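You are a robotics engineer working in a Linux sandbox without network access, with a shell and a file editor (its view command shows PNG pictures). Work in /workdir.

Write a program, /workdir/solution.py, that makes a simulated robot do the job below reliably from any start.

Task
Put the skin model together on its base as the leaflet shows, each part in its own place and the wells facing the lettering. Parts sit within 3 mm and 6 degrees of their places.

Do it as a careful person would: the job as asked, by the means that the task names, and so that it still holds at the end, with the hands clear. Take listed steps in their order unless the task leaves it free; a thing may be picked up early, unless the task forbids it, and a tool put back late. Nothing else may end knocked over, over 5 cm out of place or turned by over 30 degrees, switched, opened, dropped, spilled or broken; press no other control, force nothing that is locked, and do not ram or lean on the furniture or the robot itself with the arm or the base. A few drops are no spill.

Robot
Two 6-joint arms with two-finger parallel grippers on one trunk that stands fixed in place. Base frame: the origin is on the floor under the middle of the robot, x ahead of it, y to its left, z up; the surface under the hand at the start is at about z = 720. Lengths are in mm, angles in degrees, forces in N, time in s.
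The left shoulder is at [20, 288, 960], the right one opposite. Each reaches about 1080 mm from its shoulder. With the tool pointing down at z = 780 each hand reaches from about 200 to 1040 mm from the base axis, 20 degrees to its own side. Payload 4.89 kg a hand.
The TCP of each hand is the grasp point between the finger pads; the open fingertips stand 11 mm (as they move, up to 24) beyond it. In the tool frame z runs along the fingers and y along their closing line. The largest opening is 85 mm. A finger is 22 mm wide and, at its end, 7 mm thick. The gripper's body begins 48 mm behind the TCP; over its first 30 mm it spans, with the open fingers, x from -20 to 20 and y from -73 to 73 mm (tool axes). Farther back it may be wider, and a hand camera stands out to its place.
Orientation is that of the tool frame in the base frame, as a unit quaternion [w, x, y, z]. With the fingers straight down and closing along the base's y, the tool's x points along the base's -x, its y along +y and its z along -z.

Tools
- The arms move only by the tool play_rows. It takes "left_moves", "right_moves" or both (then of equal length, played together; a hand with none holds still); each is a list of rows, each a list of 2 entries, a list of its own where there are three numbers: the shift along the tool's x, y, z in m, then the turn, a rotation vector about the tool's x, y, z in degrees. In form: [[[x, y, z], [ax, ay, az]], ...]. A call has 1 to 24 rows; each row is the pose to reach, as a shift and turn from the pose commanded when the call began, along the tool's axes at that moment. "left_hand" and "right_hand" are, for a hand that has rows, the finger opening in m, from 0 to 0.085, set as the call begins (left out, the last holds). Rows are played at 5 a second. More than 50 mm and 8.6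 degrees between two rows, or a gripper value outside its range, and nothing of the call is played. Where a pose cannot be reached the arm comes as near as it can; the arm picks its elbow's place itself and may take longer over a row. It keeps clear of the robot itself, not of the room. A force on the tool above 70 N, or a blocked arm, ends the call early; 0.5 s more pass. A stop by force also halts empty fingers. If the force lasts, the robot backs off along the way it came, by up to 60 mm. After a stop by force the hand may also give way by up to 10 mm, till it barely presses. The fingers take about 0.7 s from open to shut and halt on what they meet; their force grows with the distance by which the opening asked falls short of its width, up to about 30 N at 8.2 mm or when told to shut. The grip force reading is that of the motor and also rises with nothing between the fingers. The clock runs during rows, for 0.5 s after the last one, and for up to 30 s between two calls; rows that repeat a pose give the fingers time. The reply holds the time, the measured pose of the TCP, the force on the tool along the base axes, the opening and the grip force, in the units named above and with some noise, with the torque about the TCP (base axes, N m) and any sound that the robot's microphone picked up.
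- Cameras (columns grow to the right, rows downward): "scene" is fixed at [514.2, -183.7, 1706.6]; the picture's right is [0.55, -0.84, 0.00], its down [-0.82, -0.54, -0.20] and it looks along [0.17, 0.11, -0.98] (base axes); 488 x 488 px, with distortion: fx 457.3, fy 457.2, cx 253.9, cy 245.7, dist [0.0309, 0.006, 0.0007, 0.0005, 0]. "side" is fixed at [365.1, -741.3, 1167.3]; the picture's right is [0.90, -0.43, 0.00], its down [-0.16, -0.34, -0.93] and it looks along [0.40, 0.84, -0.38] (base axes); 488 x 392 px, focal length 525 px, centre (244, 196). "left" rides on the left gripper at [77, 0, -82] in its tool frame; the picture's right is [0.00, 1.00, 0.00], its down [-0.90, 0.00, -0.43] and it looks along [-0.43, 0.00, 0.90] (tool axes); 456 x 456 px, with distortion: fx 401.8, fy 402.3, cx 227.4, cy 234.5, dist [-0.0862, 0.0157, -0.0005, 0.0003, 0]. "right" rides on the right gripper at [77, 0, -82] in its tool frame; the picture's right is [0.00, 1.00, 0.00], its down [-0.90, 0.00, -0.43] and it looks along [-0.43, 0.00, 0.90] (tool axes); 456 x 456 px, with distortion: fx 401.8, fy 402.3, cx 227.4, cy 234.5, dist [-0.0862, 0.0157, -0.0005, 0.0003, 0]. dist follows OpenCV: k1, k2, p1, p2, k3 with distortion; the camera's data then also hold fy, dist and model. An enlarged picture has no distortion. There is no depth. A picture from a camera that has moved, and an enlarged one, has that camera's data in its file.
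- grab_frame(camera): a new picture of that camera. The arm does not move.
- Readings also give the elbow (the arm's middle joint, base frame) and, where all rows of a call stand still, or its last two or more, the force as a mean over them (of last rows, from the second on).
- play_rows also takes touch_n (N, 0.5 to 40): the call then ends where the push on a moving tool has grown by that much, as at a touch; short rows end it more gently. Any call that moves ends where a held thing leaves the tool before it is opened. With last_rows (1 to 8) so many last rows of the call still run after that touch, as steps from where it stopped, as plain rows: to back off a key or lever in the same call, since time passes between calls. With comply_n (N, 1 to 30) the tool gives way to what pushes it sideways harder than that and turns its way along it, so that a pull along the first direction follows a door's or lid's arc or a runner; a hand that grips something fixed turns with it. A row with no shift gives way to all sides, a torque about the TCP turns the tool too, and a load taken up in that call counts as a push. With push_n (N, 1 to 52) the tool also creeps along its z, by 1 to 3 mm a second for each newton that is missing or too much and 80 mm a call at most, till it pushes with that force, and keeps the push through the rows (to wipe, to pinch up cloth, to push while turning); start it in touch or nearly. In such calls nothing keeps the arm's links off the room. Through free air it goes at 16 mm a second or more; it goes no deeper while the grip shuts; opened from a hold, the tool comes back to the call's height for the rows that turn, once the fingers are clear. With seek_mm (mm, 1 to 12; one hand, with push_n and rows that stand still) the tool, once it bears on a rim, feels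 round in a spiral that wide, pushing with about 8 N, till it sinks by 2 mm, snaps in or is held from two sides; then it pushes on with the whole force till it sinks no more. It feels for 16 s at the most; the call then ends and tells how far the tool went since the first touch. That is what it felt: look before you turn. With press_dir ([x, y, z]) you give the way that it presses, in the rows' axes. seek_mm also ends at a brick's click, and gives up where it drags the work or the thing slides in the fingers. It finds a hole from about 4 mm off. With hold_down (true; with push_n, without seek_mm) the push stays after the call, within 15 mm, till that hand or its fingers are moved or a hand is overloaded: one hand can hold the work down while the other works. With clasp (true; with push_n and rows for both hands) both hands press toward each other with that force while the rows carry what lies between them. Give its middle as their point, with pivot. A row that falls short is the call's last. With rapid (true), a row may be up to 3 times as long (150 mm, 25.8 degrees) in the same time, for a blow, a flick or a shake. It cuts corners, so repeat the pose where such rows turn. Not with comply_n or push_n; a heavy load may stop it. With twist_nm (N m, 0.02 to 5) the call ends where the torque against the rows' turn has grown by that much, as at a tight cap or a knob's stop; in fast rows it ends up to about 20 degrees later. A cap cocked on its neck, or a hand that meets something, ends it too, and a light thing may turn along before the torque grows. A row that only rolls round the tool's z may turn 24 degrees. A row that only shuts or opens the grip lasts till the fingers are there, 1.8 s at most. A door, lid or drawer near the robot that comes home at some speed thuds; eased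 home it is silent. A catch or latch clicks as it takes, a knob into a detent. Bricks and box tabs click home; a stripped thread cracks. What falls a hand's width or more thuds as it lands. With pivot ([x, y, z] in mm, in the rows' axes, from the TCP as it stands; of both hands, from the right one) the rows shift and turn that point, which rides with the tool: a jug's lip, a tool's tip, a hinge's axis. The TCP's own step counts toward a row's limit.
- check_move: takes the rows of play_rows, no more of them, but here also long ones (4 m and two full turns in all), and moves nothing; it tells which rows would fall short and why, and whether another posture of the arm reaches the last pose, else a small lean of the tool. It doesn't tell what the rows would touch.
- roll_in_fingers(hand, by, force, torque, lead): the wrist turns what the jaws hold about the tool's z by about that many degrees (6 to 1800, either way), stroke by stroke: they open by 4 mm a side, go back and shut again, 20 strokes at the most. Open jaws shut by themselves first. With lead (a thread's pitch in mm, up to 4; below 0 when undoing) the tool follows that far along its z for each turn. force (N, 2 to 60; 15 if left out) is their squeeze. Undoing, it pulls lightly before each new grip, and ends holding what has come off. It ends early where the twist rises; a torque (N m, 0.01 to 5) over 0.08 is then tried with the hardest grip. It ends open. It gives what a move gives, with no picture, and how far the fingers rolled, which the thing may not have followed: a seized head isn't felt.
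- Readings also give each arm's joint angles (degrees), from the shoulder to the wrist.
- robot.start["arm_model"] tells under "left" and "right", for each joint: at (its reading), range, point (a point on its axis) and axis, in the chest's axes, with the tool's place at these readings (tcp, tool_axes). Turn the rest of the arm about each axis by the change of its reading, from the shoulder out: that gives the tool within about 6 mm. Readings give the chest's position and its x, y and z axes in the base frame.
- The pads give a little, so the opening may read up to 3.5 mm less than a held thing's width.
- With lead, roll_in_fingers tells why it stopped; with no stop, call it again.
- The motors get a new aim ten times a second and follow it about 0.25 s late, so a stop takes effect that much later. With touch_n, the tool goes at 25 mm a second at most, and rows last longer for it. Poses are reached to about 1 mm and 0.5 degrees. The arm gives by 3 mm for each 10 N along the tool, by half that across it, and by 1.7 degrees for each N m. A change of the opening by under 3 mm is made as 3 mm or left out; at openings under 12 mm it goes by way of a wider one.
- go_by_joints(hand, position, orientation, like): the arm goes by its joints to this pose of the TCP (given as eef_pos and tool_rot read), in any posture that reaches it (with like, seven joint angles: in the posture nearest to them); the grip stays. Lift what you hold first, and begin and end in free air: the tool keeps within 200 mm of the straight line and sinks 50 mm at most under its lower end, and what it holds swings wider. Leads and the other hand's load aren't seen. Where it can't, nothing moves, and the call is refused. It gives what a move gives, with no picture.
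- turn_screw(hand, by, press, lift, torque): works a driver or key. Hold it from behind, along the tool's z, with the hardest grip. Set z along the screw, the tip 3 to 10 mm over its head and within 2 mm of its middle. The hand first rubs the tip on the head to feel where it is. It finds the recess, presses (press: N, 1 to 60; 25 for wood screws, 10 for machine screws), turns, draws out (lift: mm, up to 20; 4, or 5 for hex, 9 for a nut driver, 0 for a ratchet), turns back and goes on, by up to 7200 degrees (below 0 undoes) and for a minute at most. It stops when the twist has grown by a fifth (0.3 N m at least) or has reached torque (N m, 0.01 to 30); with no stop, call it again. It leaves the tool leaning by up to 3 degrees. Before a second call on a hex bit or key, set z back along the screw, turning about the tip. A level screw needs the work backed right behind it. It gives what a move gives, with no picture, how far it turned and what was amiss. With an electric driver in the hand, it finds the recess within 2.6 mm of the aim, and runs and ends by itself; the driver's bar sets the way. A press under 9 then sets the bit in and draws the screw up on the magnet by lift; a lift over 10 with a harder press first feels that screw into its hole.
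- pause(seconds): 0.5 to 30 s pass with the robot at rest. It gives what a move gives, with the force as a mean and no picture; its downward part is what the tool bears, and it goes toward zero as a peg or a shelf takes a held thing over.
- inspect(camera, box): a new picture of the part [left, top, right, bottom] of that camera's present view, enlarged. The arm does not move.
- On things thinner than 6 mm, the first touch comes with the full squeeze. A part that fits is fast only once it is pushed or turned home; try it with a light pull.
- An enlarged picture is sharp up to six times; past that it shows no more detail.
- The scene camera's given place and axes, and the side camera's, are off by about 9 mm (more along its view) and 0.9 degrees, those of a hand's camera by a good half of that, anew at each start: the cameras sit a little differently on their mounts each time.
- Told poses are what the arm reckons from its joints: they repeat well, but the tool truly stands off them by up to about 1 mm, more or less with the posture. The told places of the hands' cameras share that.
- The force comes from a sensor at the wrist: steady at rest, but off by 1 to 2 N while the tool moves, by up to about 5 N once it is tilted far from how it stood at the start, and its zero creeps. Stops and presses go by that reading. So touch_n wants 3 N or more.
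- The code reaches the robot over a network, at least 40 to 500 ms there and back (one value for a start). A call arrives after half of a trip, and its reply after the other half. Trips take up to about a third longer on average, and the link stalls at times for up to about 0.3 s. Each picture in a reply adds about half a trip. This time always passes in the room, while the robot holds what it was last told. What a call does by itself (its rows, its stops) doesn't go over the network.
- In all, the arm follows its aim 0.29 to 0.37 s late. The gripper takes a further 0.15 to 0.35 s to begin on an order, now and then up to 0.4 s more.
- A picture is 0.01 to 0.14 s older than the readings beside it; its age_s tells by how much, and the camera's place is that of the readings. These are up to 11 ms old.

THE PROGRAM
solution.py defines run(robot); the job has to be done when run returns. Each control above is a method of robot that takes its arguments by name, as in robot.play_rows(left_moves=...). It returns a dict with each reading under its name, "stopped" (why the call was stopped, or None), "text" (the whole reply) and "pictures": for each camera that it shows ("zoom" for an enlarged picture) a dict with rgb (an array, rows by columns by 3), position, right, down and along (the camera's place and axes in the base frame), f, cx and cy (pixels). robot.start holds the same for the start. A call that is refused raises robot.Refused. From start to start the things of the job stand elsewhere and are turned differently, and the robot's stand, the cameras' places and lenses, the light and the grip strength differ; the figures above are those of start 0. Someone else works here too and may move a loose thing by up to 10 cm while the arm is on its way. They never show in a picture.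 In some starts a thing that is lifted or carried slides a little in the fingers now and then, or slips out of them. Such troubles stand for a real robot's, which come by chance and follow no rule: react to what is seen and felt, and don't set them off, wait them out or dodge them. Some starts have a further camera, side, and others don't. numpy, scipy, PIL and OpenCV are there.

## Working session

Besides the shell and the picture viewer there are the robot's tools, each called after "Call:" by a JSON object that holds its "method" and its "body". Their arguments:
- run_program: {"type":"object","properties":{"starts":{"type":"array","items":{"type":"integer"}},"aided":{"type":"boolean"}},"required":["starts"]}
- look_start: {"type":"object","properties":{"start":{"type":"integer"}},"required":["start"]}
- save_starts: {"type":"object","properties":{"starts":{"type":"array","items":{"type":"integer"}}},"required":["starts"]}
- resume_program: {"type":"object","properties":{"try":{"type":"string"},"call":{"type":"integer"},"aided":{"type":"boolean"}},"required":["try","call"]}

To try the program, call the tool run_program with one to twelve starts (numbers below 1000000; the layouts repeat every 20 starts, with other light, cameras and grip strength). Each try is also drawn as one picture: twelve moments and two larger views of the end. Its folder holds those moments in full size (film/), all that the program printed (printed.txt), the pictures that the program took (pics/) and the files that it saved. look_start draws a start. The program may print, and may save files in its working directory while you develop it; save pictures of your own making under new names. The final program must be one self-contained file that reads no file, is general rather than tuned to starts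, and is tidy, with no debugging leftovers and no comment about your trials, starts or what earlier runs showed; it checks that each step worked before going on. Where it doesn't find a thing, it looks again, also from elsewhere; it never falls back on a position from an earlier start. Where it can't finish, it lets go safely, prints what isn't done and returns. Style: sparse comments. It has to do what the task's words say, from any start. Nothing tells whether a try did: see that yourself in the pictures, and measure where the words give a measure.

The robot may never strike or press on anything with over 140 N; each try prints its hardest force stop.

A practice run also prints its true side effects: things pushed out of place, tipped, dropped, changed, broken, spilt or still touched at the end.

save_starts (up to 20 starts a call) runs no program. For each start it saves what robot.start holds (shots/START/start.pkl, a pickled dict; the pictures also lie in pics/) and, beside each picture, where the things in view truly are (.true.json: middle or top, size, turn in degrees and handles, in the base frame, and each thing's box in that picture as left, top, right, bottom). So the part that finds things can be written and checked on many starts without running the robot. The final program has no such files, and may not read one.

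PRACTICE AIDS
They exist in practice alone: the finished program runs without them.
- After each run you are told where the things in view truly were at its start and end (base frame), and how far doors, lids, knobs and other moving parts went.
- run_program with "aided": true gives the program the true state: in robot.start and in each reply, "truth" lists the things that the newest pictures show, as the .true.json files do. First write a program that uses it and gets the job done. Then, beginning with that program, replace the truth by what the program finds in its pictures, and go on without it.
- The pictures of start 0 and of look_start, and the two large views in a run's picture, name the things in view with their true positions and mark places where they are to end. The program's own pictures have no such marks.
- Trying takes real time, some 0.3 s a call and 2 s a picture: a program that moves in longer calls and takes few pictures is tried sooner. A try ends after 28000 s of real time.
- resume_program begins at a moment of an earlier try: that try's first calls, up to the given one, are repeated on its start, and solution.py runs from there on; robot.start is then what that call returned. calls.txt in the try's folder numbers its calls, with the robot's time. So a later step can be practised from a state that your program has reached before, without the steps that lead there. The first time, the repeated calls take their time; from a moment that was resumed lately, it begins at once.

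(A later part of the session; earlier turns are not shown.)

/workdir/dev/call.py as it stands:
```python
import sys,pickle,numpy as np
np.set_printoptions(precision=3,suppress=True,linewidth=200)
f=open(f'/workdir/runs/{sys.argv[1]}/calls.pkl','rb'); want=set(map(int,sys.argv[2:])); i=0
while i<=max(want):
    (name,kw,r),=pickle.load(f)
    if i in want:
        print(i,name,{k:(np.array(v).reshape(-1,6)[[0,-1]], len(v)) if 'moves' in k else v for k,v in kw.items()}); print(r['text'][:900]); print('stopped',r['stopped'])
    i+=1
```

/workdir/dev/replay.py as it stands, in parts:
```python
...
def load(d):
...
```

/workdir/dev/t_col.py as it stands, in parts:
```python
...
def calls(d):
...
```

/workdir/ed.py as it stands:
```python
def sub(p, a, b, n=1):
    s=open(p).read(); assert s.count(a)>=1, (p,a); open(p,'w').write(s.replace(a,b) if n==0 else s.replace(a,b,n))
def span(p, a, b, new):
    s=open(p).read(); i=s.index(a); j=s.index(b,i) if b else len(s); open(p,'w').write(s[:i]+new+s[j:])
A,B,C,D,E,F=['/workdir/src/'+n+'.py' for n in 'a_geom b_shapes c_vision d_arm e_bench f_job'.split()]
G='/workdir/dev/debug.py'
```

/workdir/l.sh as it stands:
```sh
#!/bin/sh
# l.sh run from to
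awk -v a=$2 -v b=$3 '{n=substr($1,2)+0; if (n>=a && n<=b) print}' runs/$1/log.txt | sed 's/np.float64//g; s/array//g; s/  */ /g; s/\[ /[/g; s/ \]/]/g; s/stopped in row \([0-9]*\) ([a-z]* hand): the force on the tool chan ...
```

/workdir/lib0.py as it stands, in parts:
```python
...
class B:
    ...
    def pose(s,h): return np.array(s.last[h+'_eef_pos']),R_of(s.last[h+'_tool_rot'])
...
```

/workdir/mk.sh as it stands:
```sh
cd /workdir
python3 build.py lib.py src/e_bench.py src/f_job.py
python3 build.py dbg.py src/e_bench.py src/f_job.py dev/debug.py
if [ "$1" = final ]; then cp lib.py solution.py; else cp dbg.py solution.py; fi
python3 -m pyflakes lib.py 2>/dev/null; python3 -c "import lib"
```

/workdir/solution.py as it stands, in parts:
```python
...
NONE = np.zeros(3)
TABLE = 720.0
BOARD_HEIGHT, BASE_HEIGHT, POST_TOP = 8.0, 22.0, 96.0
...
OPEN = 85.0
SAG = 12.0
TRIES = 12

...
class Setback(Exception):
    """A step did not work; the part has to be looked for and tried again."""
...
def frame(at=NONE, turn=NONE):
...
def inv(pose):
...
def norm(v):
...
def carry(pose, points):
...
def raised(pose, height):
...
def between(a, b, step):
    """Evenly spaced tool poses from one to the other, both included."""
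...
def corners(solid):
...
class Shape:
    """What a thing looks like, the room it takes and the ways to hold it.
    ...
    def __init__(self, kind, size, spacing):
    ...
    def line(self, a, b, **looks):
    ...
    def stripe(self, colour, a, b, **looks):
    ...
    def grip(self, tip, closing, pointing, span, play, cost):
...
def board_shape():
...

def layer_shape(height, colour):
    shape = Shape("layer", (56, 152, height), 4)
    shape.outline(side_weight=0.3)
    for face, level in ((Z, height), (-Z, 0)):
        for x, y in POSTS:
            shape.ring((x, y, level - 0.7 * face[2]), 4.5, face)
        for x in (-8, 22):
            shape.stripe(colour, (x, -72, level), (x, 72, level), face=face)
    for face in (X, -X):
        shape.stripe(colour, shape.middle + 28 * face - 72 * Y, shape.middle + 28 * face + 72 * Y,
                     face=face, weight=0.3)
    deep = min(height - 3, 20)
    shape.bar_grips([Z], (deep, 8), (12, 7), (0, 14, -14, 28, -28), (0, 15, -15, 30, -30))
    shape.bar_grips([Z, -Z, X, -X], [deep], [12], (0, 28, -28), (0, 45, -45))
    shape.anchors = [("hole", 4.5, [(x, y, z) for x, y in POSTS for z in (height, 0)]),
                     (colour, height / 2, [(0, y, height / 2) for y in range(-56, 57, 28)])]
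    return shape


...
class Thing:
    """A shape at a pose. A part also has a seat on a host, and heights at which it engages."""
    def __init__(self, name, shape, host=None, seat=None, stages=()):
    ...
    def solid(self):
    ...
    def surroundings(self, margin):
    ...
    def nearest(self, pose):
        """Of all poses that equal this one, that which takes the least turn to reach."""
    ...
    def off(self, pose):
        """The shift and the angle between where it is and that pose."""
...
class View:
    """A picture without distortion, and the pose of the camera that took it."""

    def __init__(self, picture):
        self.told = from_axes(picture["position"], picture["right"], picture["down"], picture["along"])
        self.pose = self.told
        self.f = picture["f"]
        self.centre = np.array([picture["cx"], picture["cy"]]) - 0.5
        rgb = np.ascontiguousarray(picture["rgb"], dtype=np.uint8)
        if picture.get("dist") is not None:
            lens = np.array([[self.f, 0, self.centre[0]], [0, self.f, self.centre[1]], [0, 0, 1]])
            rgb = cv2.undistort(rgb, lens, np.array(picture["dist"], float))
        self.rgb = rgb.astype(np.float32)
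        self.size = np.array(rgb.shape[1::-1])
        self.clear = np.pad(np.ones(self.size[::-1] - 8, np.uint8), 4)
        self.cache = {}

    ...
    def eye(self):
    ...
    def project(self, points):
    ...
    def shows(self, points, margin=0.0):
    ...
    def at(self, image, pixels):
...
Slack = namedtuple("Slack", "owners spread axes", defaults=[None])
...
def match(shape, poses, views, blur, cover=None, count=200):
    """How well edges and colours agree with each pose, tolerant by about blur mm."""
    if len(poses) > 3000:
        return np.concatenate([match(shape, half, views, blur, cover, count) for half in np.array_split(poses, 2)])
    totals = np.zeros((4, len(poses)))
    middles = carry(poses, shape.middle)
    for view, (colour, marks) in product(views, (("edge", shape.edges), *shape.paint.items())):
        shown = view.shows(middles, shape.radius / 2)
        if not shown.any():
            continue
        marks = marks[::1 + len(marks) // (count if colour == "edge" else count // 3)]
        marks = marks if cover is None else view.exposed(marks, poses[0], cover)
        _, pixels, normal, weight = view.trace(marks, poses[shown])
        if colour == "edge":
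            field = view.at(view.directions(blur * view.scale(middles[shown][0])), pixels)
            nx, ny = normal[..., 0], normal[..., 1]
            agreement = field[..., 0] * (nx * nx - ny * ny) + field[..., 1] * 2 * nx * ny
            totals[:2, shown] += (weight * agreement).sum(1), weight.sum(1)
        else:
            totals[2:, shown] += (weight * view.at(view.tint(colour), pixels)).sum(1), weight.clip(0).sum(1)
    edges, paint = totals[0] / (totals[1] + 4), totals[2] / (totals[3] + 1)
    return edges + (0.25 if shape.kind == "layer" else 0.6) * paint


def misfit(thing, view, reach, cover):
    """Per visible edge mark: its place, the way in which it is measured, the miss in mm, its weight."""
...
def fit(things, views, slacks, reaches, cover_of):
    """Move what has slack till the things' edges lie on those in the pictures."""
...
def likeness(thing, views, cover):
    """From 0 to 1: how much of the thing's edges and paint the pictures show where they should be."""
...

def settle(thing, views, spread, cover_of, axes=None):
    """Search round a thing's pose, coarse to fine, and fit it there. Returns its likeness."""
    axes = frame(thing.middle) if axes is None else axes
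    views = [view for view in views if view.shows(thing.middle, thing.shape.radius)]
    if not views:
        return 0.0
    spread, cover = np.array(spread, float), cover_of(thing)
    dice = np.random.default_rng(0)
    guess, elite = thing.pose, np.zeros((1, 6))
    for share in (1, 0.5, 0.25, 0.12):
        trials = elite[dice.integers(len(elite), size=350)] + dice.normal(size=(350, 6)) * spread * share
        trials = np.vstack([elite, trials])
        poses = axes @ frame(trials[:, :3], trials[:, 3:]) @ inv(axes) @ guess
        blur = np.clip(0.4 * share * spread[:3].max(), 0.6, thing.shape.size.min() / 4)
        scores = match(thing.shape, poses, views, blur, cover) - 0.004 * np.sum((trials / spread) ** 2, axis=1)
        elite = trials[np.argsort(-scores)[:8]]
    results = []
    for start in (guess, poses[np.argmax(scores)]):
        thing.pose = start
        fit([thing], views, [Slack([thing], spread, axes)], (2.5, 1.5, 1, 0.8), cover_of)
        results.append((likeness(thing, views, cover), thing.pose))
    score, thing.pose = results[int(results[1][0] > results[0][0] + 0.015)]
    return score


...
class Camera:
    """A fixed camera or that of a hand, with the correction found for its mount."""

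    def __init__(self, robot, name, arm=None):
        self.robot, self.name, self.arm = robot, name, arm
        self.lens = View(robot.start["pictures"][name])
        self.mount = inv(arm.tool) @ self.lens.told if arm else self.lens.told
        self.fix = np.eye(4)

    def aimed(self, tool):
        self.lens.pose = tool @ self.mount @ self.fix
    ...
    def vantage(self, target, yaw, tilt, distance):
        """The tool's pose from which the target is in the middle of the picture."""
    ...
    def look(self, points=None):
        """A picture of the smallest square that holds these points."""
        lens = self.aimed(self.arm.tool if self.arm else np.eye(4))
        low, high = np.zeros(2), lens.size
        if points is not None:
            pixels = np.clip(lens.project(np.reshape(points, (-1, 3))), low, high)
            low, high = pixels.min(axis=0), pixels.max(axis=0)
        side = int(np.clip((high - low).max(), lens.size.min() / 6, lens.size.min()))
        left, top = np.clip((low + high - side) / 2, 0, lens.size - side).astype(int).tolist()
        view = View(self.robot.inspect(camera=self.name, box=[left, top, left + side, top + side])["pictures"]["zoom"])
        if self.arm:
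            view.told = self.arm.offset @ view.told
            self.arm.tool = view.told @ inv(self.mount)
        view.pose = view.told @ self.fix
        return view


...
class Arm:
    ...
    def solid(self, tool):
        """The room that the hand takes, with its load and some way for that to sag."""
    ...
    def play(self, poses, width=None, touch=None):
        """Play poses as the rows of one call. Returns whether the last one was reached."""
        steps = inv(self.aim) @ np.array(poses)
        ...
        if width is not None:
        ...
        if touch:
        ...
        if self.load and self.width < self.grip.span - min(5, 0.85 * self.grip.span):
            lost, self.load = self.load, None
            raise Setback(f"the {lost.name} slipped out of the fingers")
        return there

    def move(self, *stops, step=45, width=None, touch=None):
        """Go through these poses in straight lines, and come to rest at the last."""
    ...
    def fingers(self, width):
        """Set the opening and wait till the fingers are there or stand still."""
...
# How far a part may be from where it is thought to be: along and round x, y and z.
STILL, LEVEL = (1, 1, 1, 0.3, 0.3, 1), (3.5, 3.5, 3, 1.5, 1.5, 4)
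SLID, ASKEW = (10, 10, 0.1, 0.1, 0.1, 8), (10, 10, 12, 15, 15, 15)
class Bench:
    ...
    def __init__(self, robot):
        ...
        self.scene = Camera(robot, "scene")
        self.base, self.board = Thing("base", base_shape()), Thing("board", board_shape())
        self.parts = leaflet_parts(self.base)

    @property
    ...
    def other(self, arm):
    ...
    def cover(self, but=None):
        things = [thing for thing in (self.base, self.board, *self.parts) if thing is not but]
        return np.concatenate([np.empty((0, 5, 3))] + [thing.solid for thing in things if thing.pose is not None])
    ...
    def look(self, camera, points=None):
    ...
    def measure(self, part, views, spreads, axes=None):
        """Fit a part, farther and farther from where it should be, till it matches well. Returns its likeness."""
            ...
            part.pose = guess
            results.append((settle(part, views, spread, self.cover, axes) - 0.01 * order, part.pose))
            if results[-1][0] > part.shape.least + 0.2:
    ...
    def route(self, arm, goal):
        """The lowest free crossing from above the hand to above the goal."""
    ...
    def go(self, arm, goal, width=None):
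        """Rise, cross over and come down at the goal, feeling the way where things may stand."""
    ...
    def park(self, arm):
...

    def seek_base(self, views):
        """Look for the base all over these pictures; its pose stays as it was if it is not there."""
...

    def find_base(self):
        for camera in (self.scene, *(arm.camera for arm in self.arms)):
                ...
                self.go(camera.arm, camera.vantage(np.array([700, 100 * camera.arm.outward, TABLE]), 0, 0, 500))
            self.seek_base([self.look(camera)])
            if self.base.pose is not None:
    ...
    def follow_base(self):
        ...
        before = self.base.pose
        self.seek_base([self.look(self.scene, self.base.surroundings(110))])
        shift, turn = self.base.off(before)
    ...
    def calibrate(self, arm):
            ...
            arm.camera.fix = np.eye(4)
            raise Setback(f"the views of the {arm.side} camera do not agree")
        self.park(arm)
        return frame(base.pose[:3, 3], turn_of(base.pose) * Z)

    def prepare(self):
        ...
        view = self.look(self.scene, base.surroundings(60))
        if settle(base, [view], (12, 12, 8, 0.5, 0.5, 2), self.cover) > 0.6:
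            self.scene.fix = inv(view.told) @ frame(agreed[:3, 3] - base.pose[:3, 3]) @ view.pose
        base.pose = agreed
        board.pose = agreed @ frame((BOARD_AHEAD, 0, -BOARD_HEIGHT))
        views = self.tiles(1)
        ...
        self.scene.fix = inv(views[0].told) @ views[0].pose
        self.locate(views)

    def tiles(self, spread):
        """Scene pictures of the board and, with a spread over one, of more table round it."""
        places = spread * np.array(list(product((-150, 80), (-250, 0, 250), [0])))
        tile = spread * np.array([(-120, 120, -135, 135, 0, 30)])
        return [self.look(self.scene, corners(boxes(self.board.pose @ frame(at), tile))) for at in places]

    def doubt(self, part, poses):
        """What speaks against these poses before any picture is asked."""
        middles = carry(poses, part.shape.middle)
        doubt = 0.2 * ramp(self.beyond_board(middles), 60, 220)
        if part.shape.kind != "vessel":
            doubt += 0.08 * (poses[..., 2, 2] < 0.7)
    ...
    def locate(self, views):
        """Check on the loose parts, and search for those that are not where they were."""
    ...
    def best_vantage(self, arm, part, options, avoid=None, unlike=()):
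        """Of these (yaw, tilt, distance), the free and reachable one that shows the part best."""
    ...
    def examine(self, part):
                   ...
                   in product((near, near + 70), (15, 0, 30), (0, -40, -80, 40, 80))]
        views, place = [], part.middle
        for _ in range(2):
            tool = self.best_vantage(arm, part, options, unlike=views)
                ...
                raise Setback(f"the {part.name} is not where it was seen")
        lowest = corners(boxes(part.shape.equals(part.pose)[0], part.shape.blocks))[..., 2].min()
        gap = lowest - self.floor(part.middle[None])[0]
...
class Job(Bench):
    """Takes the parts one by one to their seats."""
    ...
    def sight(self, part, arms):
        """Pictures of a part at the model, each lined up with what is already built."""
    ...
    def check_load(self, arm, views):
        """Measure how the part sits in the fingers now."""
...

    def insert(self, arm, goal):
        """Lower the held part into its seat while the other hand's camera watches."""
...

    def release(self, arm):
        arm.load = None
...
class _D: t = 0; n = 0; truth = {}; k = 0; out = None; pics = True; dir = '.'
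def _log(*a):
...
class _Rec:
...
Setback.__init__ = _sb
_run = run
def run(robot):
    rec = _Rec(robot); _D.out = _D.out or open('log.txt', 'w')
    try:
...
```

View /workdir/v/a.png

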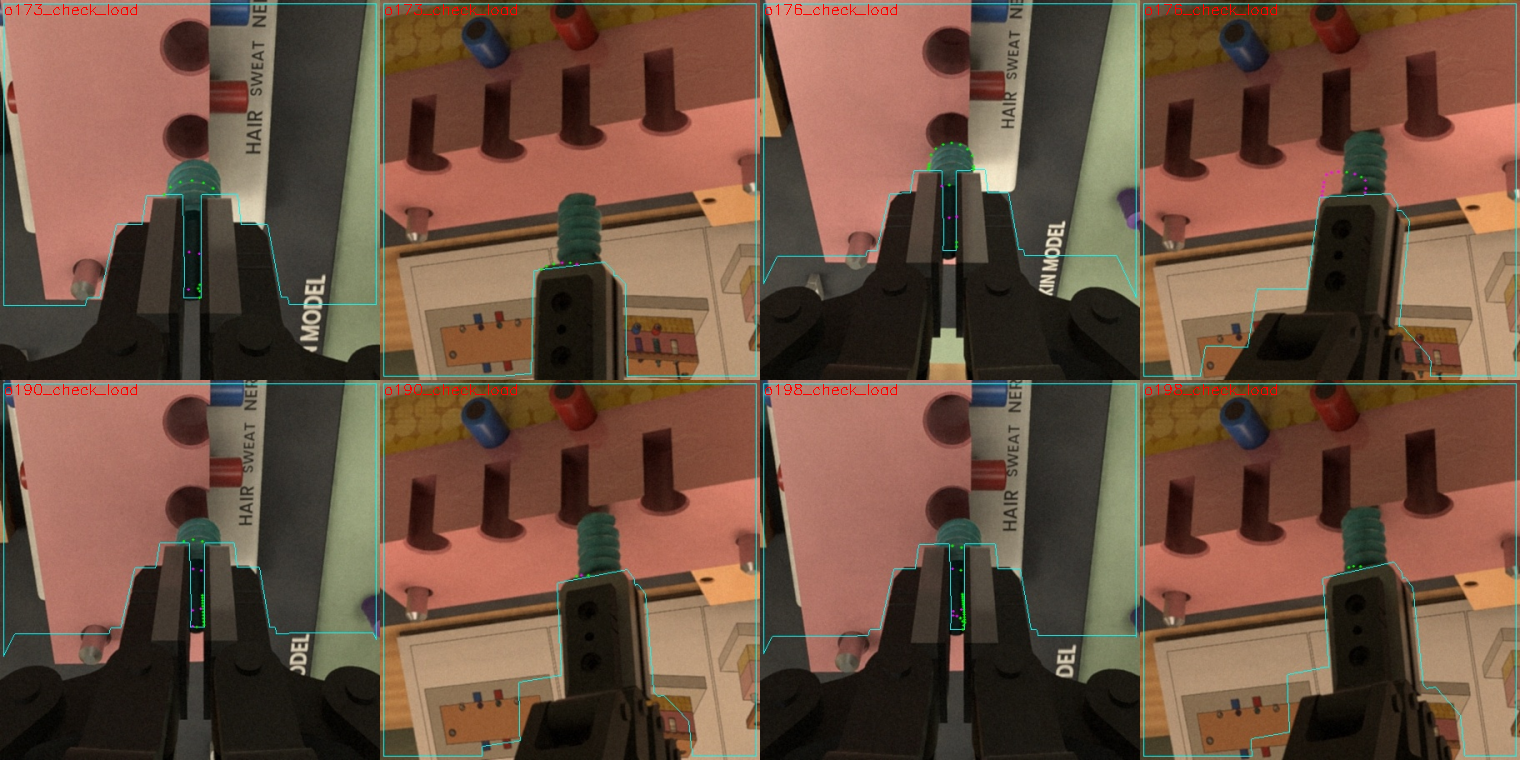

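```bash
cd /workdir && cat > /tmp/e2.py <<'E'
from ed import *
# white balance
sub(C,'''    def __init__(self, picture):
''','''    def __init__(self, picture, gains=1.0):
''')
sub(C,"        self.rgb = rgb.astype(np.float32)\n","        self.rgb = (rgb * gains).astype(np.float32)\n")
sub(C,'''        self.fix = np.eye(4)

    def aimed''','''        self.fix, self.gains = np.eye(4), np.ones(3)

    def balance(self, views, white):
        """Take the colour cast out of later pictures, given views of a white thing."""
        points = carry(white.pose, white.shape.paint["pale"][:, :3])
        cast = np.median([view.at(view.rgb, view.project(points)) for view in views], axis=(0, 1)) + 1
        self.gains = self.gains * cast.mean() / cast

    def aimed''')
sub(C,'''        view = View(self.robot.inspect(camera=self.name, box=[left, top, left + side, top + side])["pictures"]["zoom"])
''','''        reply = self.robot.inspect(camera=self.name, box=[left, top, left + side, top + side])
        view = View(reply["pictures"]["zoom"], self.gains)
''')
sub(C,'"""A fixed camera or that of a hand, with the correction found for its mount."""','"""A fixed camera or that of a hand, with the corrections found for its mount and its colours."""')
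sub(E,'''camera do not agree")
''','''camera do not agree")
        arm.camera.balance(views, base)
''')
sub(E,'''            self.scene.fix = inv(view.told) @ frame(agreed[:3, 3] - base.pose[:3, 3]) @ view.pose
''','''            self.scene.fix = inv(view.told) @ frame(agreed[:3, 3] - base.pose[:3, 3]) @ view.pose
            self.scene.balance([view], base)
''')
# hidden fits
sub(C,'''    edges, paint = totals[0] / (totals[1] + 4), totals[2] / (totals[3] + 1)
''','''    if cover is not None:
        totals[1::2] = np.maximum(totals[1::2], 0.8 * totals[1::2, :1])
    edges, paint = totals[0] / (totals[1] + 4), totals[2] / (totals[3] + 1)
''')
sub(C,'''    results = []
    for start in (guess, poses[np.argmax(scores)]):
        thing.pose = start
        fit([thing], views, [Slack([thing], spread, axes)], (2.5, 1.5, 1, 0.8), cover_of)
        results.append((likeness(thing, views, cover), thing.pose))
''','''    results, due = [], 0.8 * exposure(thing, views, cover) + 1
    for start in (guess, poses[np.argmax(scores)]):
        thing.pose = start
        fit([thing], views, [Slack([thing], spread, axes)], (2.5, 1.5, 1, 0.8), cover_of)
        results.append((likeness(thing, views, cover) * min(1, exposure(thing, views, cover) / due), thing.pose))
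''')
sub(C,'''def settle(thing''','''def exposure(thing, views, cover):
    """How much of the thing's edges is in sight; a fit must not gain by hiding it."""
    return sum(misfit(thing, view, 0.9, cover)[3].sum() for view in views)


def settle(thing''')
sub(E,"self.cover, axes) - 0.01 * order","self.cover, axes) - 0.025 * order")
# examine
span(E,"        views, place = [], part.middle\n","        lowest = corners(",'''        tried, views, place = [], [], part.middle
        while len(views) < 2:
            tool = self.best_vantage(arm, part, options, unlike=tried)
            if tool is None or len(tried) > 2 * len(views) + 1:
                part.mistaken.append(place)
                raise Setback(f"the {part.name} is not where it was seen")
            self.go(arm, tool, OPEN)
            tried.append(self.look(arm.camera, part.surroundings(16)))
            before, together = part.pose, views + tried[-1:]
            self.measure(part, together, [LEVEL, ASKEW])
            if min(likeness(part, [view], self.cover(part)) for view in together) > part.shape.least:
                views = together
            else:
                part.pose = before
''')
# dish
sub(B,'''def layer_shape(''','''def dish_shape():
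    shape = Shape("fixture", (170, 170, 40), 6)
    for out, way in product((X, -X, Y, -Y), repeat=2):
        if np.cross(out, way)[2] > 0:
            shape.stripe("pale", 83 * (out - way) + 40 * Z, 83 * (out + way) + 40 * Z)
            for half in (85, 81):
                shape.line(half * (out - way) + 40 * Z, half * (out + way) + 40 * Z)
    shape.blocks.append((-75, 75, -75, 75, 40, 55))
    return shape


def layer_shape(''')
sub(E,'''Thing("board", board_shape())
''','''Thing("board", board_shape())
        self.dish = Thing("dish", dish_shape())
''')
sub(E,"(self.base, self.board, *self.parts) if thing is not but","(self.base, self.board, self.dish, *self.parts) if thing is not but")
span(E,"    def seek_base(","    def find_base",'''    def seek(self, thing, height, views, spread):
        """Look for a thing that stands at this height; its pose stays as it was if it is not in the pictures."""
        before = thing.pose
        grid = np.array(list(product(range(450, 1000, 16), range(-640, 641, 16), range(-80, 91, 10))))
        poses = frame(grid * (X + Y) + height * Z, grid * Z)
        poses = poses[np.any([view.shows(poses[:, :3, 3], -60) for view in views], axis=0)]
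        thing.pose = poses[np.argmax(match(thing.shape, poses, views, 8, count=60))]
        if settle(thing, views, spread, lambda thing: self.cover(thing)[:0]) < 0.65:
            thing.pose = before

''')
sub(E,"self.seek_base([self.look(camera)])","self.seek(self.base, TABLE + BOARD_HEIGHT, [self.look(camera)], ROUGH)")
sub(E,"self.seek_base([self.look(self.scene, self.base.surroundings(110))])","self.seek(self.base, before[2, 3], [self.look(self.scene, self.base.surroundings(110))], SLID)")
sub(E,"if settle(base, [view], (12, 12, 8, 0.5, 0.5, 2), self.cover) > 0.6:","if settle(base, [view], ROUGH, self.cover) > 0.6:")
sub(E,"STILL, LEVEL = (1, 1, 1, 0.3, 0.3, 1), (3.5, 3.5, 3, 1.5, 1.5, 4)","STILL, LEVEL, ROUGH = (1, 1, 1, 0.3, 0.3, 1), (3.5, 3.5, 3, 1.5, 1.5, 4), (12, 12, 8, 0.5, 0.5, 5)")
sub(E,'''        self.locate(views)

''','''        self.locate(views)
        self.find_dish()

    def find_dish(self):
        """Look on both sides of the board for the dish, which the hands have to keep clear of."""
        for arm in self.arms:
            if self.dish.pose is None:
                beside = carry(self.board.pose, (-60, 400 * arm.outward, 0))
                self.go(arm, arm.camera.vantage(beside, 0, 15, 420), OPEN)
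                self.seek(self.dish, self.table, [self.look(arm.camera)], SLID)
                self.park(arm)

''')
sub(G,"_run = run\n",'''_DROPS = []
_insert = Job.insert
def _ins(self, arm, goal):
    part = arm.load
    if part.name in _DROPS and _D.dice.random() < 0.75:
        _DROPS.remove(part.name)
        target = raised(goal, part.stages[0] + SAG + 8) @ inv(arm.in_hand)
        way = [arm.aim, *self.route(arm, target), target]
        rows = [p for leg in zip(way, way[1:]) for p in between(*leg, 25)[1:]]
        rows = rows[:_D.dice.integers(1, len(rows) + 1)]
        for i in range(0, len(rows), 20): arm.play(rows[i:i + 20])
        _log('TEST DROP', part.name, part.middle)
        arm.load = None; arm.fingers(arm.grip.span + 8)
        raise Setback('test drop of the ' + part.name)
    if part.name in _DROPS: _DROPS.remove(part.name)
    return _insert(self, arm, goal)
Job.insert = _ins
_run = run
''')
sub(G,"    rec = _Rec(robot);","    _D.dice = np.random.default_rng(int(robot.start['left_eef_pos'][0] * 10))\n    rec = _Rec(robot);")
E
PYTHONPATH=. python3 /tmp/e2.py && cat >> mk.sh <<'E'
if [ "$1" = drop ]; then sed -i "s/^_DROPS = \[\]/_DROPS = '$2'.split(',')/" solution.py; fi
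E
sh mk.sh && cat dev/t_find.py
```

```text
from util import *
only=[int(a) for a in sys.argv[1:]]
N={'fat layer':'fat layer','dermis':'dermis layer','epidermis':'epidermis layer','artery':'model artery','vein':'model vein','sweat gland':'sweat gland','nerve ending':'nerve ending','left hair':'hair follicle'}
for s,log in logs(only):
    T=truth(log); by=np.mean([t['centre'][1] for t in T if t['name'].startswith('model')])
    base=Thing('base',base_shape()); board=Thing('board',board_shape())
    cover=lambda t: np.concatenate([np.empty((0,5,3))]+[o.solid for o in (base,board) if o is not t and o.pose is not None])
    t0=time.time()
    v=View(log['full']['pictures']['zoom'])
    grid=np.array(list(product(range(450,1000,16),range(-400,401,16),(0,30,-30,60,-60,90))))
    poses=frame(grid*(1,1,0)+728*Z,grid*Z)
    sc=match(base.shape,poses,[v],8,count=60)
    base.pose=poses[np.argmax(sc)]
    far=norm(poses[:,:2,3]-base.pose[:2,3])>100
    l=settle(base,[v],(12,12,8,.5,.5,12),cover)
    out=f'{s} base {sc.max():.2f}/{sc[far].max():.2f} {l:.2f} {norm(base.pose[:3,3]-(705,by,728)):.0f}'
    true=frame((705,by,728)); views=[View(log[f'tile{i}']['pictures']['zoom']) for i in range(6)]
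    for w in views: w.pose=true@inv(base.pose)@w.pose
    base.pose=true; board.pose=true@frame((60,0,-8))
    fit([base,board],views,[Slack(views,(10,10,10,1,1,1))],(8,5,3,2,1.2),cover)
    print(out,'%.2f %.2f'%(likeness(base,views,cover(base)),likeness(board,views,cover(board))),end='')
    floor=lambda p: 720+8*np.all(np.abs(p[:,:2]-board.pose[:2,3])<(155,250),axis=1)
    parts=leaflet_parts(base); out='  '
    for p in parts:
        if p.name not in N: continue
        res=[]
        doubt=lambda P: 0.1*(P[...,2,2]<0.7)+0.2*ramp(norm(np.maximum(np.abs(P[...,:2,3]-board.pose[:2,3])-(155,250),0)),60,200)
        for c in candidates(p.shape,views,floor,doubt,6):
            p.pose=c
            l=settle(p,views,(3,3,2,1,1,4),cover)-doubt(p.pose)
            t=min((t for t in T if t['name']==N[p.name]),key=lambda t:norm(p.middle-t['centre']))
            e=norm((p.middle-t['centre'])[:2])
            ok=e<6 and (p.shape.kind!='layer' or norm(turn_of(p.pose@inv(frame(turn=(t['yaw']+90)*Z))))<5) and (p.shape.kind!='peg' or abs(angle(p.pose[:3,2],Z)-t['tilt'])<20)
            res.append((l,ok,e,p.pose))
        good=max([r[0] for r in res if r[1]],default=0); bad=max([r for r in res if not r[1]],key=lambda r:r[0],default=(0,0,0))
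        out+=f" {p.name[:4]} {good:.2f}/{bad[0]:.2f}{'~' if bad[2]<30 else ''}{'!!' if bad[0]>good-0.02 else ''}"
        if 'hair' in p.name: out+='[%.2f]'%min(max([r[0] for r in res if r[1] and (r[3][1,3]-by)*sg>0],default=0) for sg in(1,-1))
        p.pose=max(res,key=lambda r:r[0])[3]
    print(out,'%.0fs'%(time.time()-t0))
    if only: sheet([draw(w,parts+[base,board],cover) for w in views],3,'/workdir/v/a.png',660)
```

Call:
{"method": "run_program", "body": {"starts": [62,69], "aided": true}}

```text
start 62: the program ran to its end; ended at 851 s after 454 calls; force stops 0; side effects: none; picture: runs/018_start62/film.png
truly, at the start (base frame, mm): fat layer middle [880.0, 210.0, 741.0], turned 83.0 degrees; dermis layer middle [870.0, -90.0, 746.0], turned -90.0 degrees; epidermis layer middle [849.0, 77.0, 734.0], turned 0.0 degrees; model artery middle [750.0, 240.0, 742.0], turned -90.0 degrees; model vein middle [750.0, -160.0, 742.0], turned -90.0 degrees; hair follicle middle [660.0, 265.0, 762.0], turned -90.0 degrees; sweat gland middle [655.0, -246.0, 743.0], turned 49.0 degrees; nerve ending middle [577.0, 160.0, 740.0], turned -25.0 degrees; hair follicle middle [660.0, -185.0, 762.0], turned -90.0 degrees; red toner plug middle [642.0, -369.0, 726.0], turned 90.0 degrees; purple toner plug middle [642.0, -327.0, 726.0], turned 90.0 degrees; purple toner plug middle [702.0, -348.0, 726.0], turned 90.0 degrees; red toner plug middle [702.0, -390.0, 726.0], turned 90.0 degrees; orange toner plug middle [642.0, -412.0, 726.0], turned 90.0 degrees; yellow toner plug middle [702.0, -306.0, 726.0], turned 90.0 degrees; yellow toner plug middle [642.0, -284.0, 726.0], turned 90.0 degrees
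truly, at the end (base frame, mm): fat layer middle [705.0, 41.0, 763.0], turned -90.0 degrees; dermis layer middle [705.0, 41.0, 794.0], turned -90.0 degrees; epidermis layer middle [705.0, 40.0, 818.0], turned -90.0 degrees; model artery middle [704.0, 56.0, 776.0], turned -90.0 degrees; model vein middle [705.0, 25.0, 776.0], turned -90.0 degrees; hair follicle middle [682.0, 83.0, 822.0], turned -150.0 degrees; sweat gland middle [682.0, 55.0, 811.0], turned 108.0 degrees; nerve ending middle [682.0, 26.0, 808.0], turned -78.0 degrees; hair follicle middle [682.0, -2.0, 822.0], turned -126.0 degrees; green toner plug middle [642.0, -497.0, 726.0], turned 90.0 degrees; blue toner plug middle [642.0, -454.0, 726.0], turned 90.0 degrees; orange toner plug middle [642.0, -412.0, 726.0], turned 90.0 degrees; red toner plug middle [642.0, -369.0, 726.0], turned 90.0 degrees; purple toner plug middle [642.0, -327.0, 726.0], turned 90.0 degrees; purple face towel middle [700.0, 476.0, 743.0], its own corners [[628.0, 554.0, 728.0], [622.0, 397.0, 739.0], [764.0, 405.0, 753.0], [716.0, 532.0, 763.0]], 29% lying open; white towel dish middle [700.0, 475.0, 740.0], turned -90.0 degrees
Setback: the dermis does not go into its place.
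Setback: the nerve ending slipped out of the fingers.
Setback: the left arm was stopped on its way.
Setback: the right hair slipped out of the fingers.
The skin model is put together.

start 69: the program ran to its end; ended at 866 s after 450 calls; force stops 0; side effects: none; picture: runs/018_start69/film.png
truly, at the start (base frame, mm): fat layer middle [870.0, 220.0, 741.0], turned -90.0 degrees; dermis layer middle [882.0, 21.0, 746.0], turned -81.0 degrees; epidermis layer middle [801.0, 90.0, 734.0], turned -90.0 degrees; model artery middle [750.0, 290.0, 742.0], turned -90.0 degrees; model vein middle [750.0, -110.0, 742.0], turned -90.0 degrees; hair follicle middle [660.0, 315.0, 762.0], turned -90.0 degrees; sweat gland middle [677.0, -199.0, 727.0], turned 0.0 degrees; nerve ending middle [631.0, 348.0, 740.0], turned -169.0 degrees; hair follicle middle [660.0, -135.0, 762.0], turned -90.0 degrees; red toner plug middle [642.0, -319.0, 726.0], turned 90.0 degrees; orange toner plug middle [642.0, -362.0, 726.0], turned 90.0 degrees; purple toner plug middle [642.0, -277.0, 726.0], turned 90.0 degrees; purple face towel middle [700.0, 526.0, 743.0], its own corners [[628.0, 604.0, 728.0], [622.0, 447.0, 739.0], [764.0, 455.0, 753.0], [716.0, 582.0, 763.0]], 29% lying open; blue toner plug middle [642.0, -404.0, 726.0], turned 90.0 degrees; red toner plug middle [702.0, -340.0, 726.0], turned 90.0 degrees; purple toner plug middle [702.0, -298.0, 726.0], turned 90.0 degrees
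truly, at the end (base frame, mm): fat layer middle [705.0, 90.0, 763.0], turned -90.0 degrees; dermis layer middle [705.0, 90.0, 794.0], turned -90.0 degrees; epidermis layer middle [705.0, 90.0, 818.0], turned -90.0 degrees; model artery middle [705.0, 106.0, 776.0], turned -90.0 degrees; model vein middle [705.0, 74.0, 776.0], turned -90.0 degrees; hair follicle middle [683.0, 48.0, 822.0], turned -165.0 degrees; sweat gland middle [683.0, 104.0, 811.0], turned 41.0 degrees; nerve ending middle [683.0, 76.0, 808.0], turned 116.0 degrees; hair follicle middle [683.0, 132.0, 822.0], turned 170.0 degrees; green toner plug middle [642.0, -447.0, 726.0], turned 90.0 degrees; blue toner plug middle [642.0, -404.0, 726.0], turned 90.0 degrees; orange toner plug middle [642.0, -362.0, 726.0], turned 90.0 degrees; red toner plug middle [642.0, -319.0, 726.0], turned 90.0 degrees; purple face towel middle [700.0, 526.0, 743.0], its own corners [[628.0, 604.0, 728.0], [622.0, 447.0, 739.0], [764.0, 455.0, 753.0], [716.0, 582.0, 763.0]], 29% lying open; white towel dish middle [700.0, 525.0, 740.0], turned -90.0 degrees; green toner plug middle [702.0, -468.0, 726.0], turned 90.0 degrees
Setback: the fat layer slipped out of the fingers.
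Setback: the left hair slipped out of the fingers.
Setback: the left hair slipped out of the fingers.
The skin model is put together.
```

```bash
cd /workdir && grep -h "seek dish" runs/018*/log.txt | cut -c1-130; grep -n SETBACK runs/018*/log.txt | cut -c1-120; ./l.sh 018_start62 135 185 | cut -c1-160
```

```text
[40 88s]   seek dish 0.94 at [699.6 474.9 739.5] moved [ 9.6 -5.1  0.1] z-axis [-0.1  0.1] y-axis [ 0.2 -0.1] 
[39 89s]   seek dish 0.96 at [699.6 524.9 739.7] moved [ 9.6 -3.1 -0. ] z-axis [0. 0.] y-axis [-0.1 -0. ] 
runs/018_start62/log.txt:83:[172 322s] SETBACK the dermis does not go into its place
runs/018_start62/log.txt:140:[286 537s] SETBACK the nerve ending slipped out of the fingers
runs/018_start62/log.txt:142:[287 538s] SETBACK the left arm was stopped on its way
runs/018_start62/log.txt:176:[368 683s] SETBACK the right hair slipped out of the fingers
runs/018_start69/log.txt:24:[54 118s] SETBACK the fat layer slipped out of the fingers
runs/018_start69/log.txt:125:[278 527s] SETBACK the left hair slipped out of the fingers
runs/018_start69/log.txt:145:[316 600s] SETBACK the left hair slipped out of the fingers
[137 277s] recheck dermis 0.98 at [870.1 -91.1 745.9] moved [0.2 -0.9 0.] z-axis [-0.4 -0.2] err [0.1 -1.1 -0.1] true yaw -90.0 tilt 0
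[140 282s] play right [870.1, -91.2, 763.5] F [-0.3, -0.1, 0.8] w 68.0 
[141 284s] play right [869.9, -91.2, 762.9] F [-0.5, 0.1, 0.7] w 55.9 
[147 294s] model fat layer 0.95 best 0.94 moved [0 0.1 0.]
[147 294s] check_load dermis 0.96 at [705 39.8 860.7] moved [0.2 -0.3 -1.1] z-axis [0.2 0.2] err [-0 -0.2 -0.3] true yaw -90.0 tilt 0
[149 299s] play right [705.0, 39.4, 850.0] F [0.8, -2.8, -0.8] w 55.9 
[151 299s] model fat layer 0.89 best 0.88 moved [0 -0 -0.]
[151 299s] check_load dermis 0.96 at [705.1 39.9 832.3] moved [-0 -0 -0.1] z-axis [0.2 0.] err [0.1 -1.1 -0.7] true yaw -90.0 tilt 0
[152 302s] play right [705.2, 39.3, 831.1] F [0.1, -1.0, -2.2] w 55.9 TOUCH8
[155 304s] model fat layer 0.68 best 0.68 moved [0 0 -0.]
[155 304s] check_load dermis 0.96 at [705.2 39.8 816.1] moved [0 0.1 -0.] z-axis [0.2 -0.] err [0.2 -1.2 -0.9] true yaw -90.0 tilt 0
[156 307s] play right [704.4, 39.5, 822.0] F [0.4, -2.6, -2.6] w 55.9 TOUCH6
[159 308s] model fat layer 0.76 best 0.76 moved [0.1 0 0.]
[159 308s] check_load dermis 0.97 at [704.7 39.9 809.1] moved [0.1 0.1 0.3] z-axis [-1.1 -0.1] err [-0.3 -1.1 -0.9] true yaw -90.0 tilt 0
[160 310s] play right [705.2, 39.4, 825.5] F [0.2, -3.3, -1.7] w 55.9 TOUCH3
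[163 312s] model fat layer 0.66 best 0.68 moved [0.1 0 0.]
[163 312s] check_load dermis 0.96 at [705.1 39.8 811.6] moved [-0.1 -0.1 -0.3] z-axis [1 0.2] err [0.1 -1.2 -1.4] true yaw -90.0 tilt 1
[164 314s] play right [704.8, 39.6, 828.0] F [0.9, -3.2, -2.3] w 55.9 TOUCH4
[167 315s] model fat layer 0.68 best 0.68 moved [0.1 0.1 0.]
[167 315s] check_load dermis 0.95 at [704.7 39.7 813.2] moved [-0 0.1 -0.] z-axis [-0.1 0.1] err [-0.3 -1.3 -0.8] true yaw -90.0 tilt 0
[168 318s] play right [704.9, 39.8, 831.7] F [2.3, -3.6, -2.5] w 55.9 TOUCH3
[171 319s] model fat layer 0.67 best 0.68 moved [0 0.1 0.]
[171 319s] check_load dermis 0.97 at [704.5 40.2 817.3] moved [-0.1 -0.2 0.3] z-axis [0.3 0.2] err [-0.5 -0.8 -0.7] true yaw -90.0 tilt 1
[172 322s] play right [704.5, 39.7, 833.8] F [3.0, -2.9, -2.5] w 55.9 TOUCH4
[172 322s] SETBACK the dermis does not go into its place
[176 336s] play right [483.9, 41.0, 761.7] F [-0.6, -0.4, -1.3] w 55.9 
[177 338s] play right [483.7, 41.0, 755.4] F [-0.8, -0.3, -1.3] w 55.9 TOUCH4
[182 346s] seek base 0.89 at [704.5 40.3 738.2] moved [-1.5 8.3 -0.1] z-axis [0 -0.1] 
```

```bash
cd /workdir && ./l.sh 018_start62 280 300 | cut -c1-160; python3 dev/call.py 018_start62 152 286 287 | grep -v "joint\|elbow\|chest\|torque\|^t:" | cut -c1-400; python3 - <<'E'
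import pickle
f=open('/workdir/runs/018_start62/calls.pkl','rb')
for i in range(288):
    (n,k,r),=pickle.load(f)
    if i in (152,287): print(r['text'][-700:])
E
```

```text
[280 527s] recheck nerve ending 0.89 at [576.2 160.4 739.4] moved [-0.3 0.4 -0.] z-axis [0.2 -0.2] err [-0.8 0.4 -0.6] true yaw -25.0 tilt 0
[283 533s] play left [576.7, 160.6, 769.4] F [0.4, 0.0, 0.1] w 15.7 
[284 535s] play left [576.6, 160.6, 769.4] F [0.3, 0.2, 0.0] w 4.3 
[286 537s] SETBACK the nerve ending slipped out of the fingers
[287 538s] play left [576.5, 160.5, 868.9] F [0.5, -0.3, -0.3] w 0.0 stopped in row 3 (left hand): the held thing left the tool; the comman
[287 538s] SETBACK the left arm was stopped on its way
[289 542s] seek base 0.85 at [704.4 40.4 738.3] moved [-1.6 8.4 -0.1] z-axis [0 0.] 
[295 542s] search nerve ending (([576.6, 161 , 739.7]), (1.0)) err [-0.4 -0 -0.3] true yaw -19.0 tilt 0 cpu 2.1
[298 553s] examine nerve ending 0.93 at [576 160.4 740.1] moved [-0.6 -0.5 0.4] z-axis [0.3 0.3] err [-1 -0.6 0.1] true yaw -19.0 tilt 0
[300 557s] examine nerve ending 0.95 at [576.5 160.5 739.4] moved [0.5 0 -0.7] z-axis [-0.1 -0.] err [-0.5 -0.5 -0.6] true yaw -19.0 tilt 0
[300 557s] plan_to_seat nerve ending 0.6 left grip [0 0 49.7] open 15.3 pick [0 -0.1] -30 place [0 -0.] -90 at [682.2 25.7 791.4] cpu 0.0
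152 play_rows {'right_moves': (array([[ 0.   ,  0.   ,  0.001,  0.004, -0.014, -0.035],
       [ 0.   ,  0.   ,  0.04 ,  0.004, -0.014, -0.035]]), 12), 'touch_n': 5}
left_eef_pos: [563.2, 90.1, 943.7]
left_tool_rot: [0.351, 0.162, 0.92, -0.064]
left_wrist_force: [2.3, -0.3, 0.7]
left_width: 85.3
left_finger_force: 0.1
right_eef_pos: [705.2, 39.3, 831.1]
right_tool_rot: [0.001, -0.705, 0.709, 0.002]
right_wrist_force: [0.1, -1.0, -2.2]
right_width: 55.9
right_finger_force: 24.7
stopped in row 8 (right hand): the force on the tool changed by as much as was asked; the commanded pose now lies on the row's line, as far a
stopped stopped in row 8 (right hand): the force on the tool changed by as much as was asked; the commanded pose now lies on the row's line, as far along as the tool got
286 play_rows {'left_moves': (array([[ 0.   ,  0.   , -0.005, -0.   ,  0.   ,  0.   ],
       [ 0.   ,  0.   , -0.014, -0.   ,  0.   ,  0.   ]]), 4)}
left_eef_pos: [576.4, 160.3, 784.0]
left_tool_rot: [-0.003, 0.259, 0.966, 0.003]
left_wrist_force: [0.5, 0.0, 0.7]
left_width: 0.0
left_finger_force: 15.0
right_eef_pos: [389.7, -480.3, 909.2]
right_tool_rot: [-0.001, 0.001, 1.0, 0.001]
right_wrist_force: [-0.5, 0.0, 0.4]
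right_width: 84.8
right_finger_force: 0.1
stopped None
287 play_rows {'left_moves': (array([[  0.   ,   0.   ,  -0.042,   0.   ,  -0.   ,   0.   ],
       [  0.322,   0.184,  -0.124,   0.307,  -0.331, -30.015]]), 13)}
left_eef_pos: [576.5, 160.5, 868.9]
left_tool_rot: [-0.003, 0.259, 0.966, 0.003]
left_wrist_force: [0.5, -0.3, -0.3]
left_width: 0.0
left_finger_force: 20.7
right_eef_pos: [389.9, -480.3, 909.1]
right_tool_rot: [-0.001, 0.001, 1.0, 0.001]
right_wrist_force: [-0.5, 0.0, 0.2]
right_width: 84.8
right_finger_force: 0.0
stopped in row 3 (left hand): the held thing left the tool; the commanded pose is now the measured one
stopped stopped in row 3 (left hand): the held thing left the tool; the commanded pose is now the measured one
, 15.5, 0.0, 127.2, 184.5, 90.0, 0.4]
left_elbow: [163.8, 373.7, 1370.1]
right_eef_pos: [705.2, 39.3, 831.1]
right_tool_rot: [0.001, -0.705, 0.709, 0.002]
right_wrist_force: [0.1, -1.0, -2.2]
right_torque: [0.0, -0.04, 0.01]
right_width: 55.9
right_finger_force: 24.7
right_joint angles: [25.6, 49.6, 0.0, 64.9, 114.5, 89.8, -64.1]
right_elbow: [348.9, -274.2, 1236.1]
right joints allow a turn about the tool's z of: [240.0, -110.0]
chest position: [0.1, 0.1, 960.1]
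chest axes: [[1.0, 0.0, -0.0002], [0.0, 1.0, 0.0], [0.0002, 0.0, 1.0]]
stopped in row 8 (right hand): the force on the tool changed by as much as was asked; the commanded pose now lies on the row's line, as far along as the tool got
h: 0.0
left_finger_force: 20.7
left_joint angles: [13.4, 21.6, 0.0, 106.9, 128.2, 90.3, -16.6]
left_elbow: [211.1, 377.1, 1354.9]
right_eef_pos: [389.9, -480.3, 909.1]
right_tool_rot: [-0.001, 0.001, 1.0, 0.001]
right_wrist_force: [-0.5, 0.0, 0.2]
right_torque: [-0.03, -0.07, 0.03]
right_width: 84.8
right_finger_force: 0.0
right_joint angles: [-34.0, -16.3, 0.0, 139.8, 123.4, 89.9, -33.9]
right_elbow: [-35.1, -348.0, 1368.0]
left joints allow a turn about the tool's z of: [150.0, -190.0]
chest position: [0.2, 0.1, 960.1]
chest axes: [[1.0, 0.0, -0.0002], [0.0, 1.0, 0.0], [0.0002, 0.0, 1.0]]
stopped in row 3 (left hand): the held thing left the tool; the commanded pose is now the measured one
```

```bash
cd /workdir && cat > /tmp/e3.py <<'E'
from ed import *
sub(A,"TRIES = 12","GIVE = 0.2\nTRIES = 20")
sub(D,'''            lost, self.load = self.load, None
''','''            lost, self.load = self.load, None
            self.fingers(self.grip.opening)
''')
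span(F,"    def insert(","    def release(",'''    def watchers(self, arm, travel):
        """Post the other hand where it sees the load on its way down. Returns the arms whose cameras see it."""
        part, helper = arm.load, self.other(arm)
        busy = np.concatenate([arm.solid(raised(arm.aim, -down)) for down in np.linspace(-40, travel, 5)])
        options = [(yaw * helper.outward, tilt, distance) for distance, tilt, yaw
                   in product((290, 340, 400), (42, 30), (-50, -65) if part.shape.kind == "vessel" else (-20, -40))]
        post = self.best_vantage(helper, part, options, avoid=busy)
        if post is None:
            return [arm]
        self.go(helper, raised(post, -part.stages[0] / 3), OPEN)
        return [arm, helper]

    def insert(self, arm, goal):
        """Lower the held part into its seat: by sight till it has entered, then giving way to what guides it."""
        part = arm.load
        entry = part.stages[0]
        self.go(arm, raised(goal, entry + SAG + 8) @ inv(arm.in_hand))
        arms = self.watchers(arm, entry + SAG + 8)
        nudges = 0.9 * np.array([NONE, NONE, X, -X, Y, -Y, NONE])
        stops, aligned, hanging = 0, False, arm.force
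        for _ in range(16):
            self.check_load(arm, self.sight(part, arms))
            shift, turn = part.off(part.goal)
            seated = frame(nudges[stops]) @ part.nearest(part.goal) @ inv(part.pose) @ arm.tool
            height = shift[2]
            if height < part.stages[-1] - 4 and turn < 2:
                seated = frame(GIVE * (arm.force - hanging) * (X + Y) - height * Z) @ arm.tool
            elif not aligned and height > entry + 1:
                arm.move(raised(seated, max(height, entry + 6)), raised(seated, entry + 3), step=10)
                height, aligned = entry + 3, True
                if norm(shift[:2]) > 2 or turn > 2:
                    continue
            depth = max([stage - 9 for stage in part.stages if 24 < stage < height + 5], default=-1.5)
            free = arm.move(raised(seated, height - 1), raised(seated, depth), step=4, touch=5 + min(stops, 3) * 1.5)
            if arm.tool[2, 3] - seated[2, 3] < part.shape.drop + 1.5:
                self.release(arm)
                return arms
            if not free:
                stops, aligned = stops + 1, False
                if stops == len(nudges):
                    break
                arm.move(raised(arm.aim, 4))
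        raise Setback(f"the {part.name} does not go into its place")

''')
E
PYTHONPATH=. python3 /tmp/e3.py && sh mk.sh drop "sweat gland,nerve ending,left hair,right hair" && grep -n "^_DROPS" solution.py
```

```text
1595:_DROPS = 'sweat gland,nerve ending,left hair,right hair'.split(',')
```

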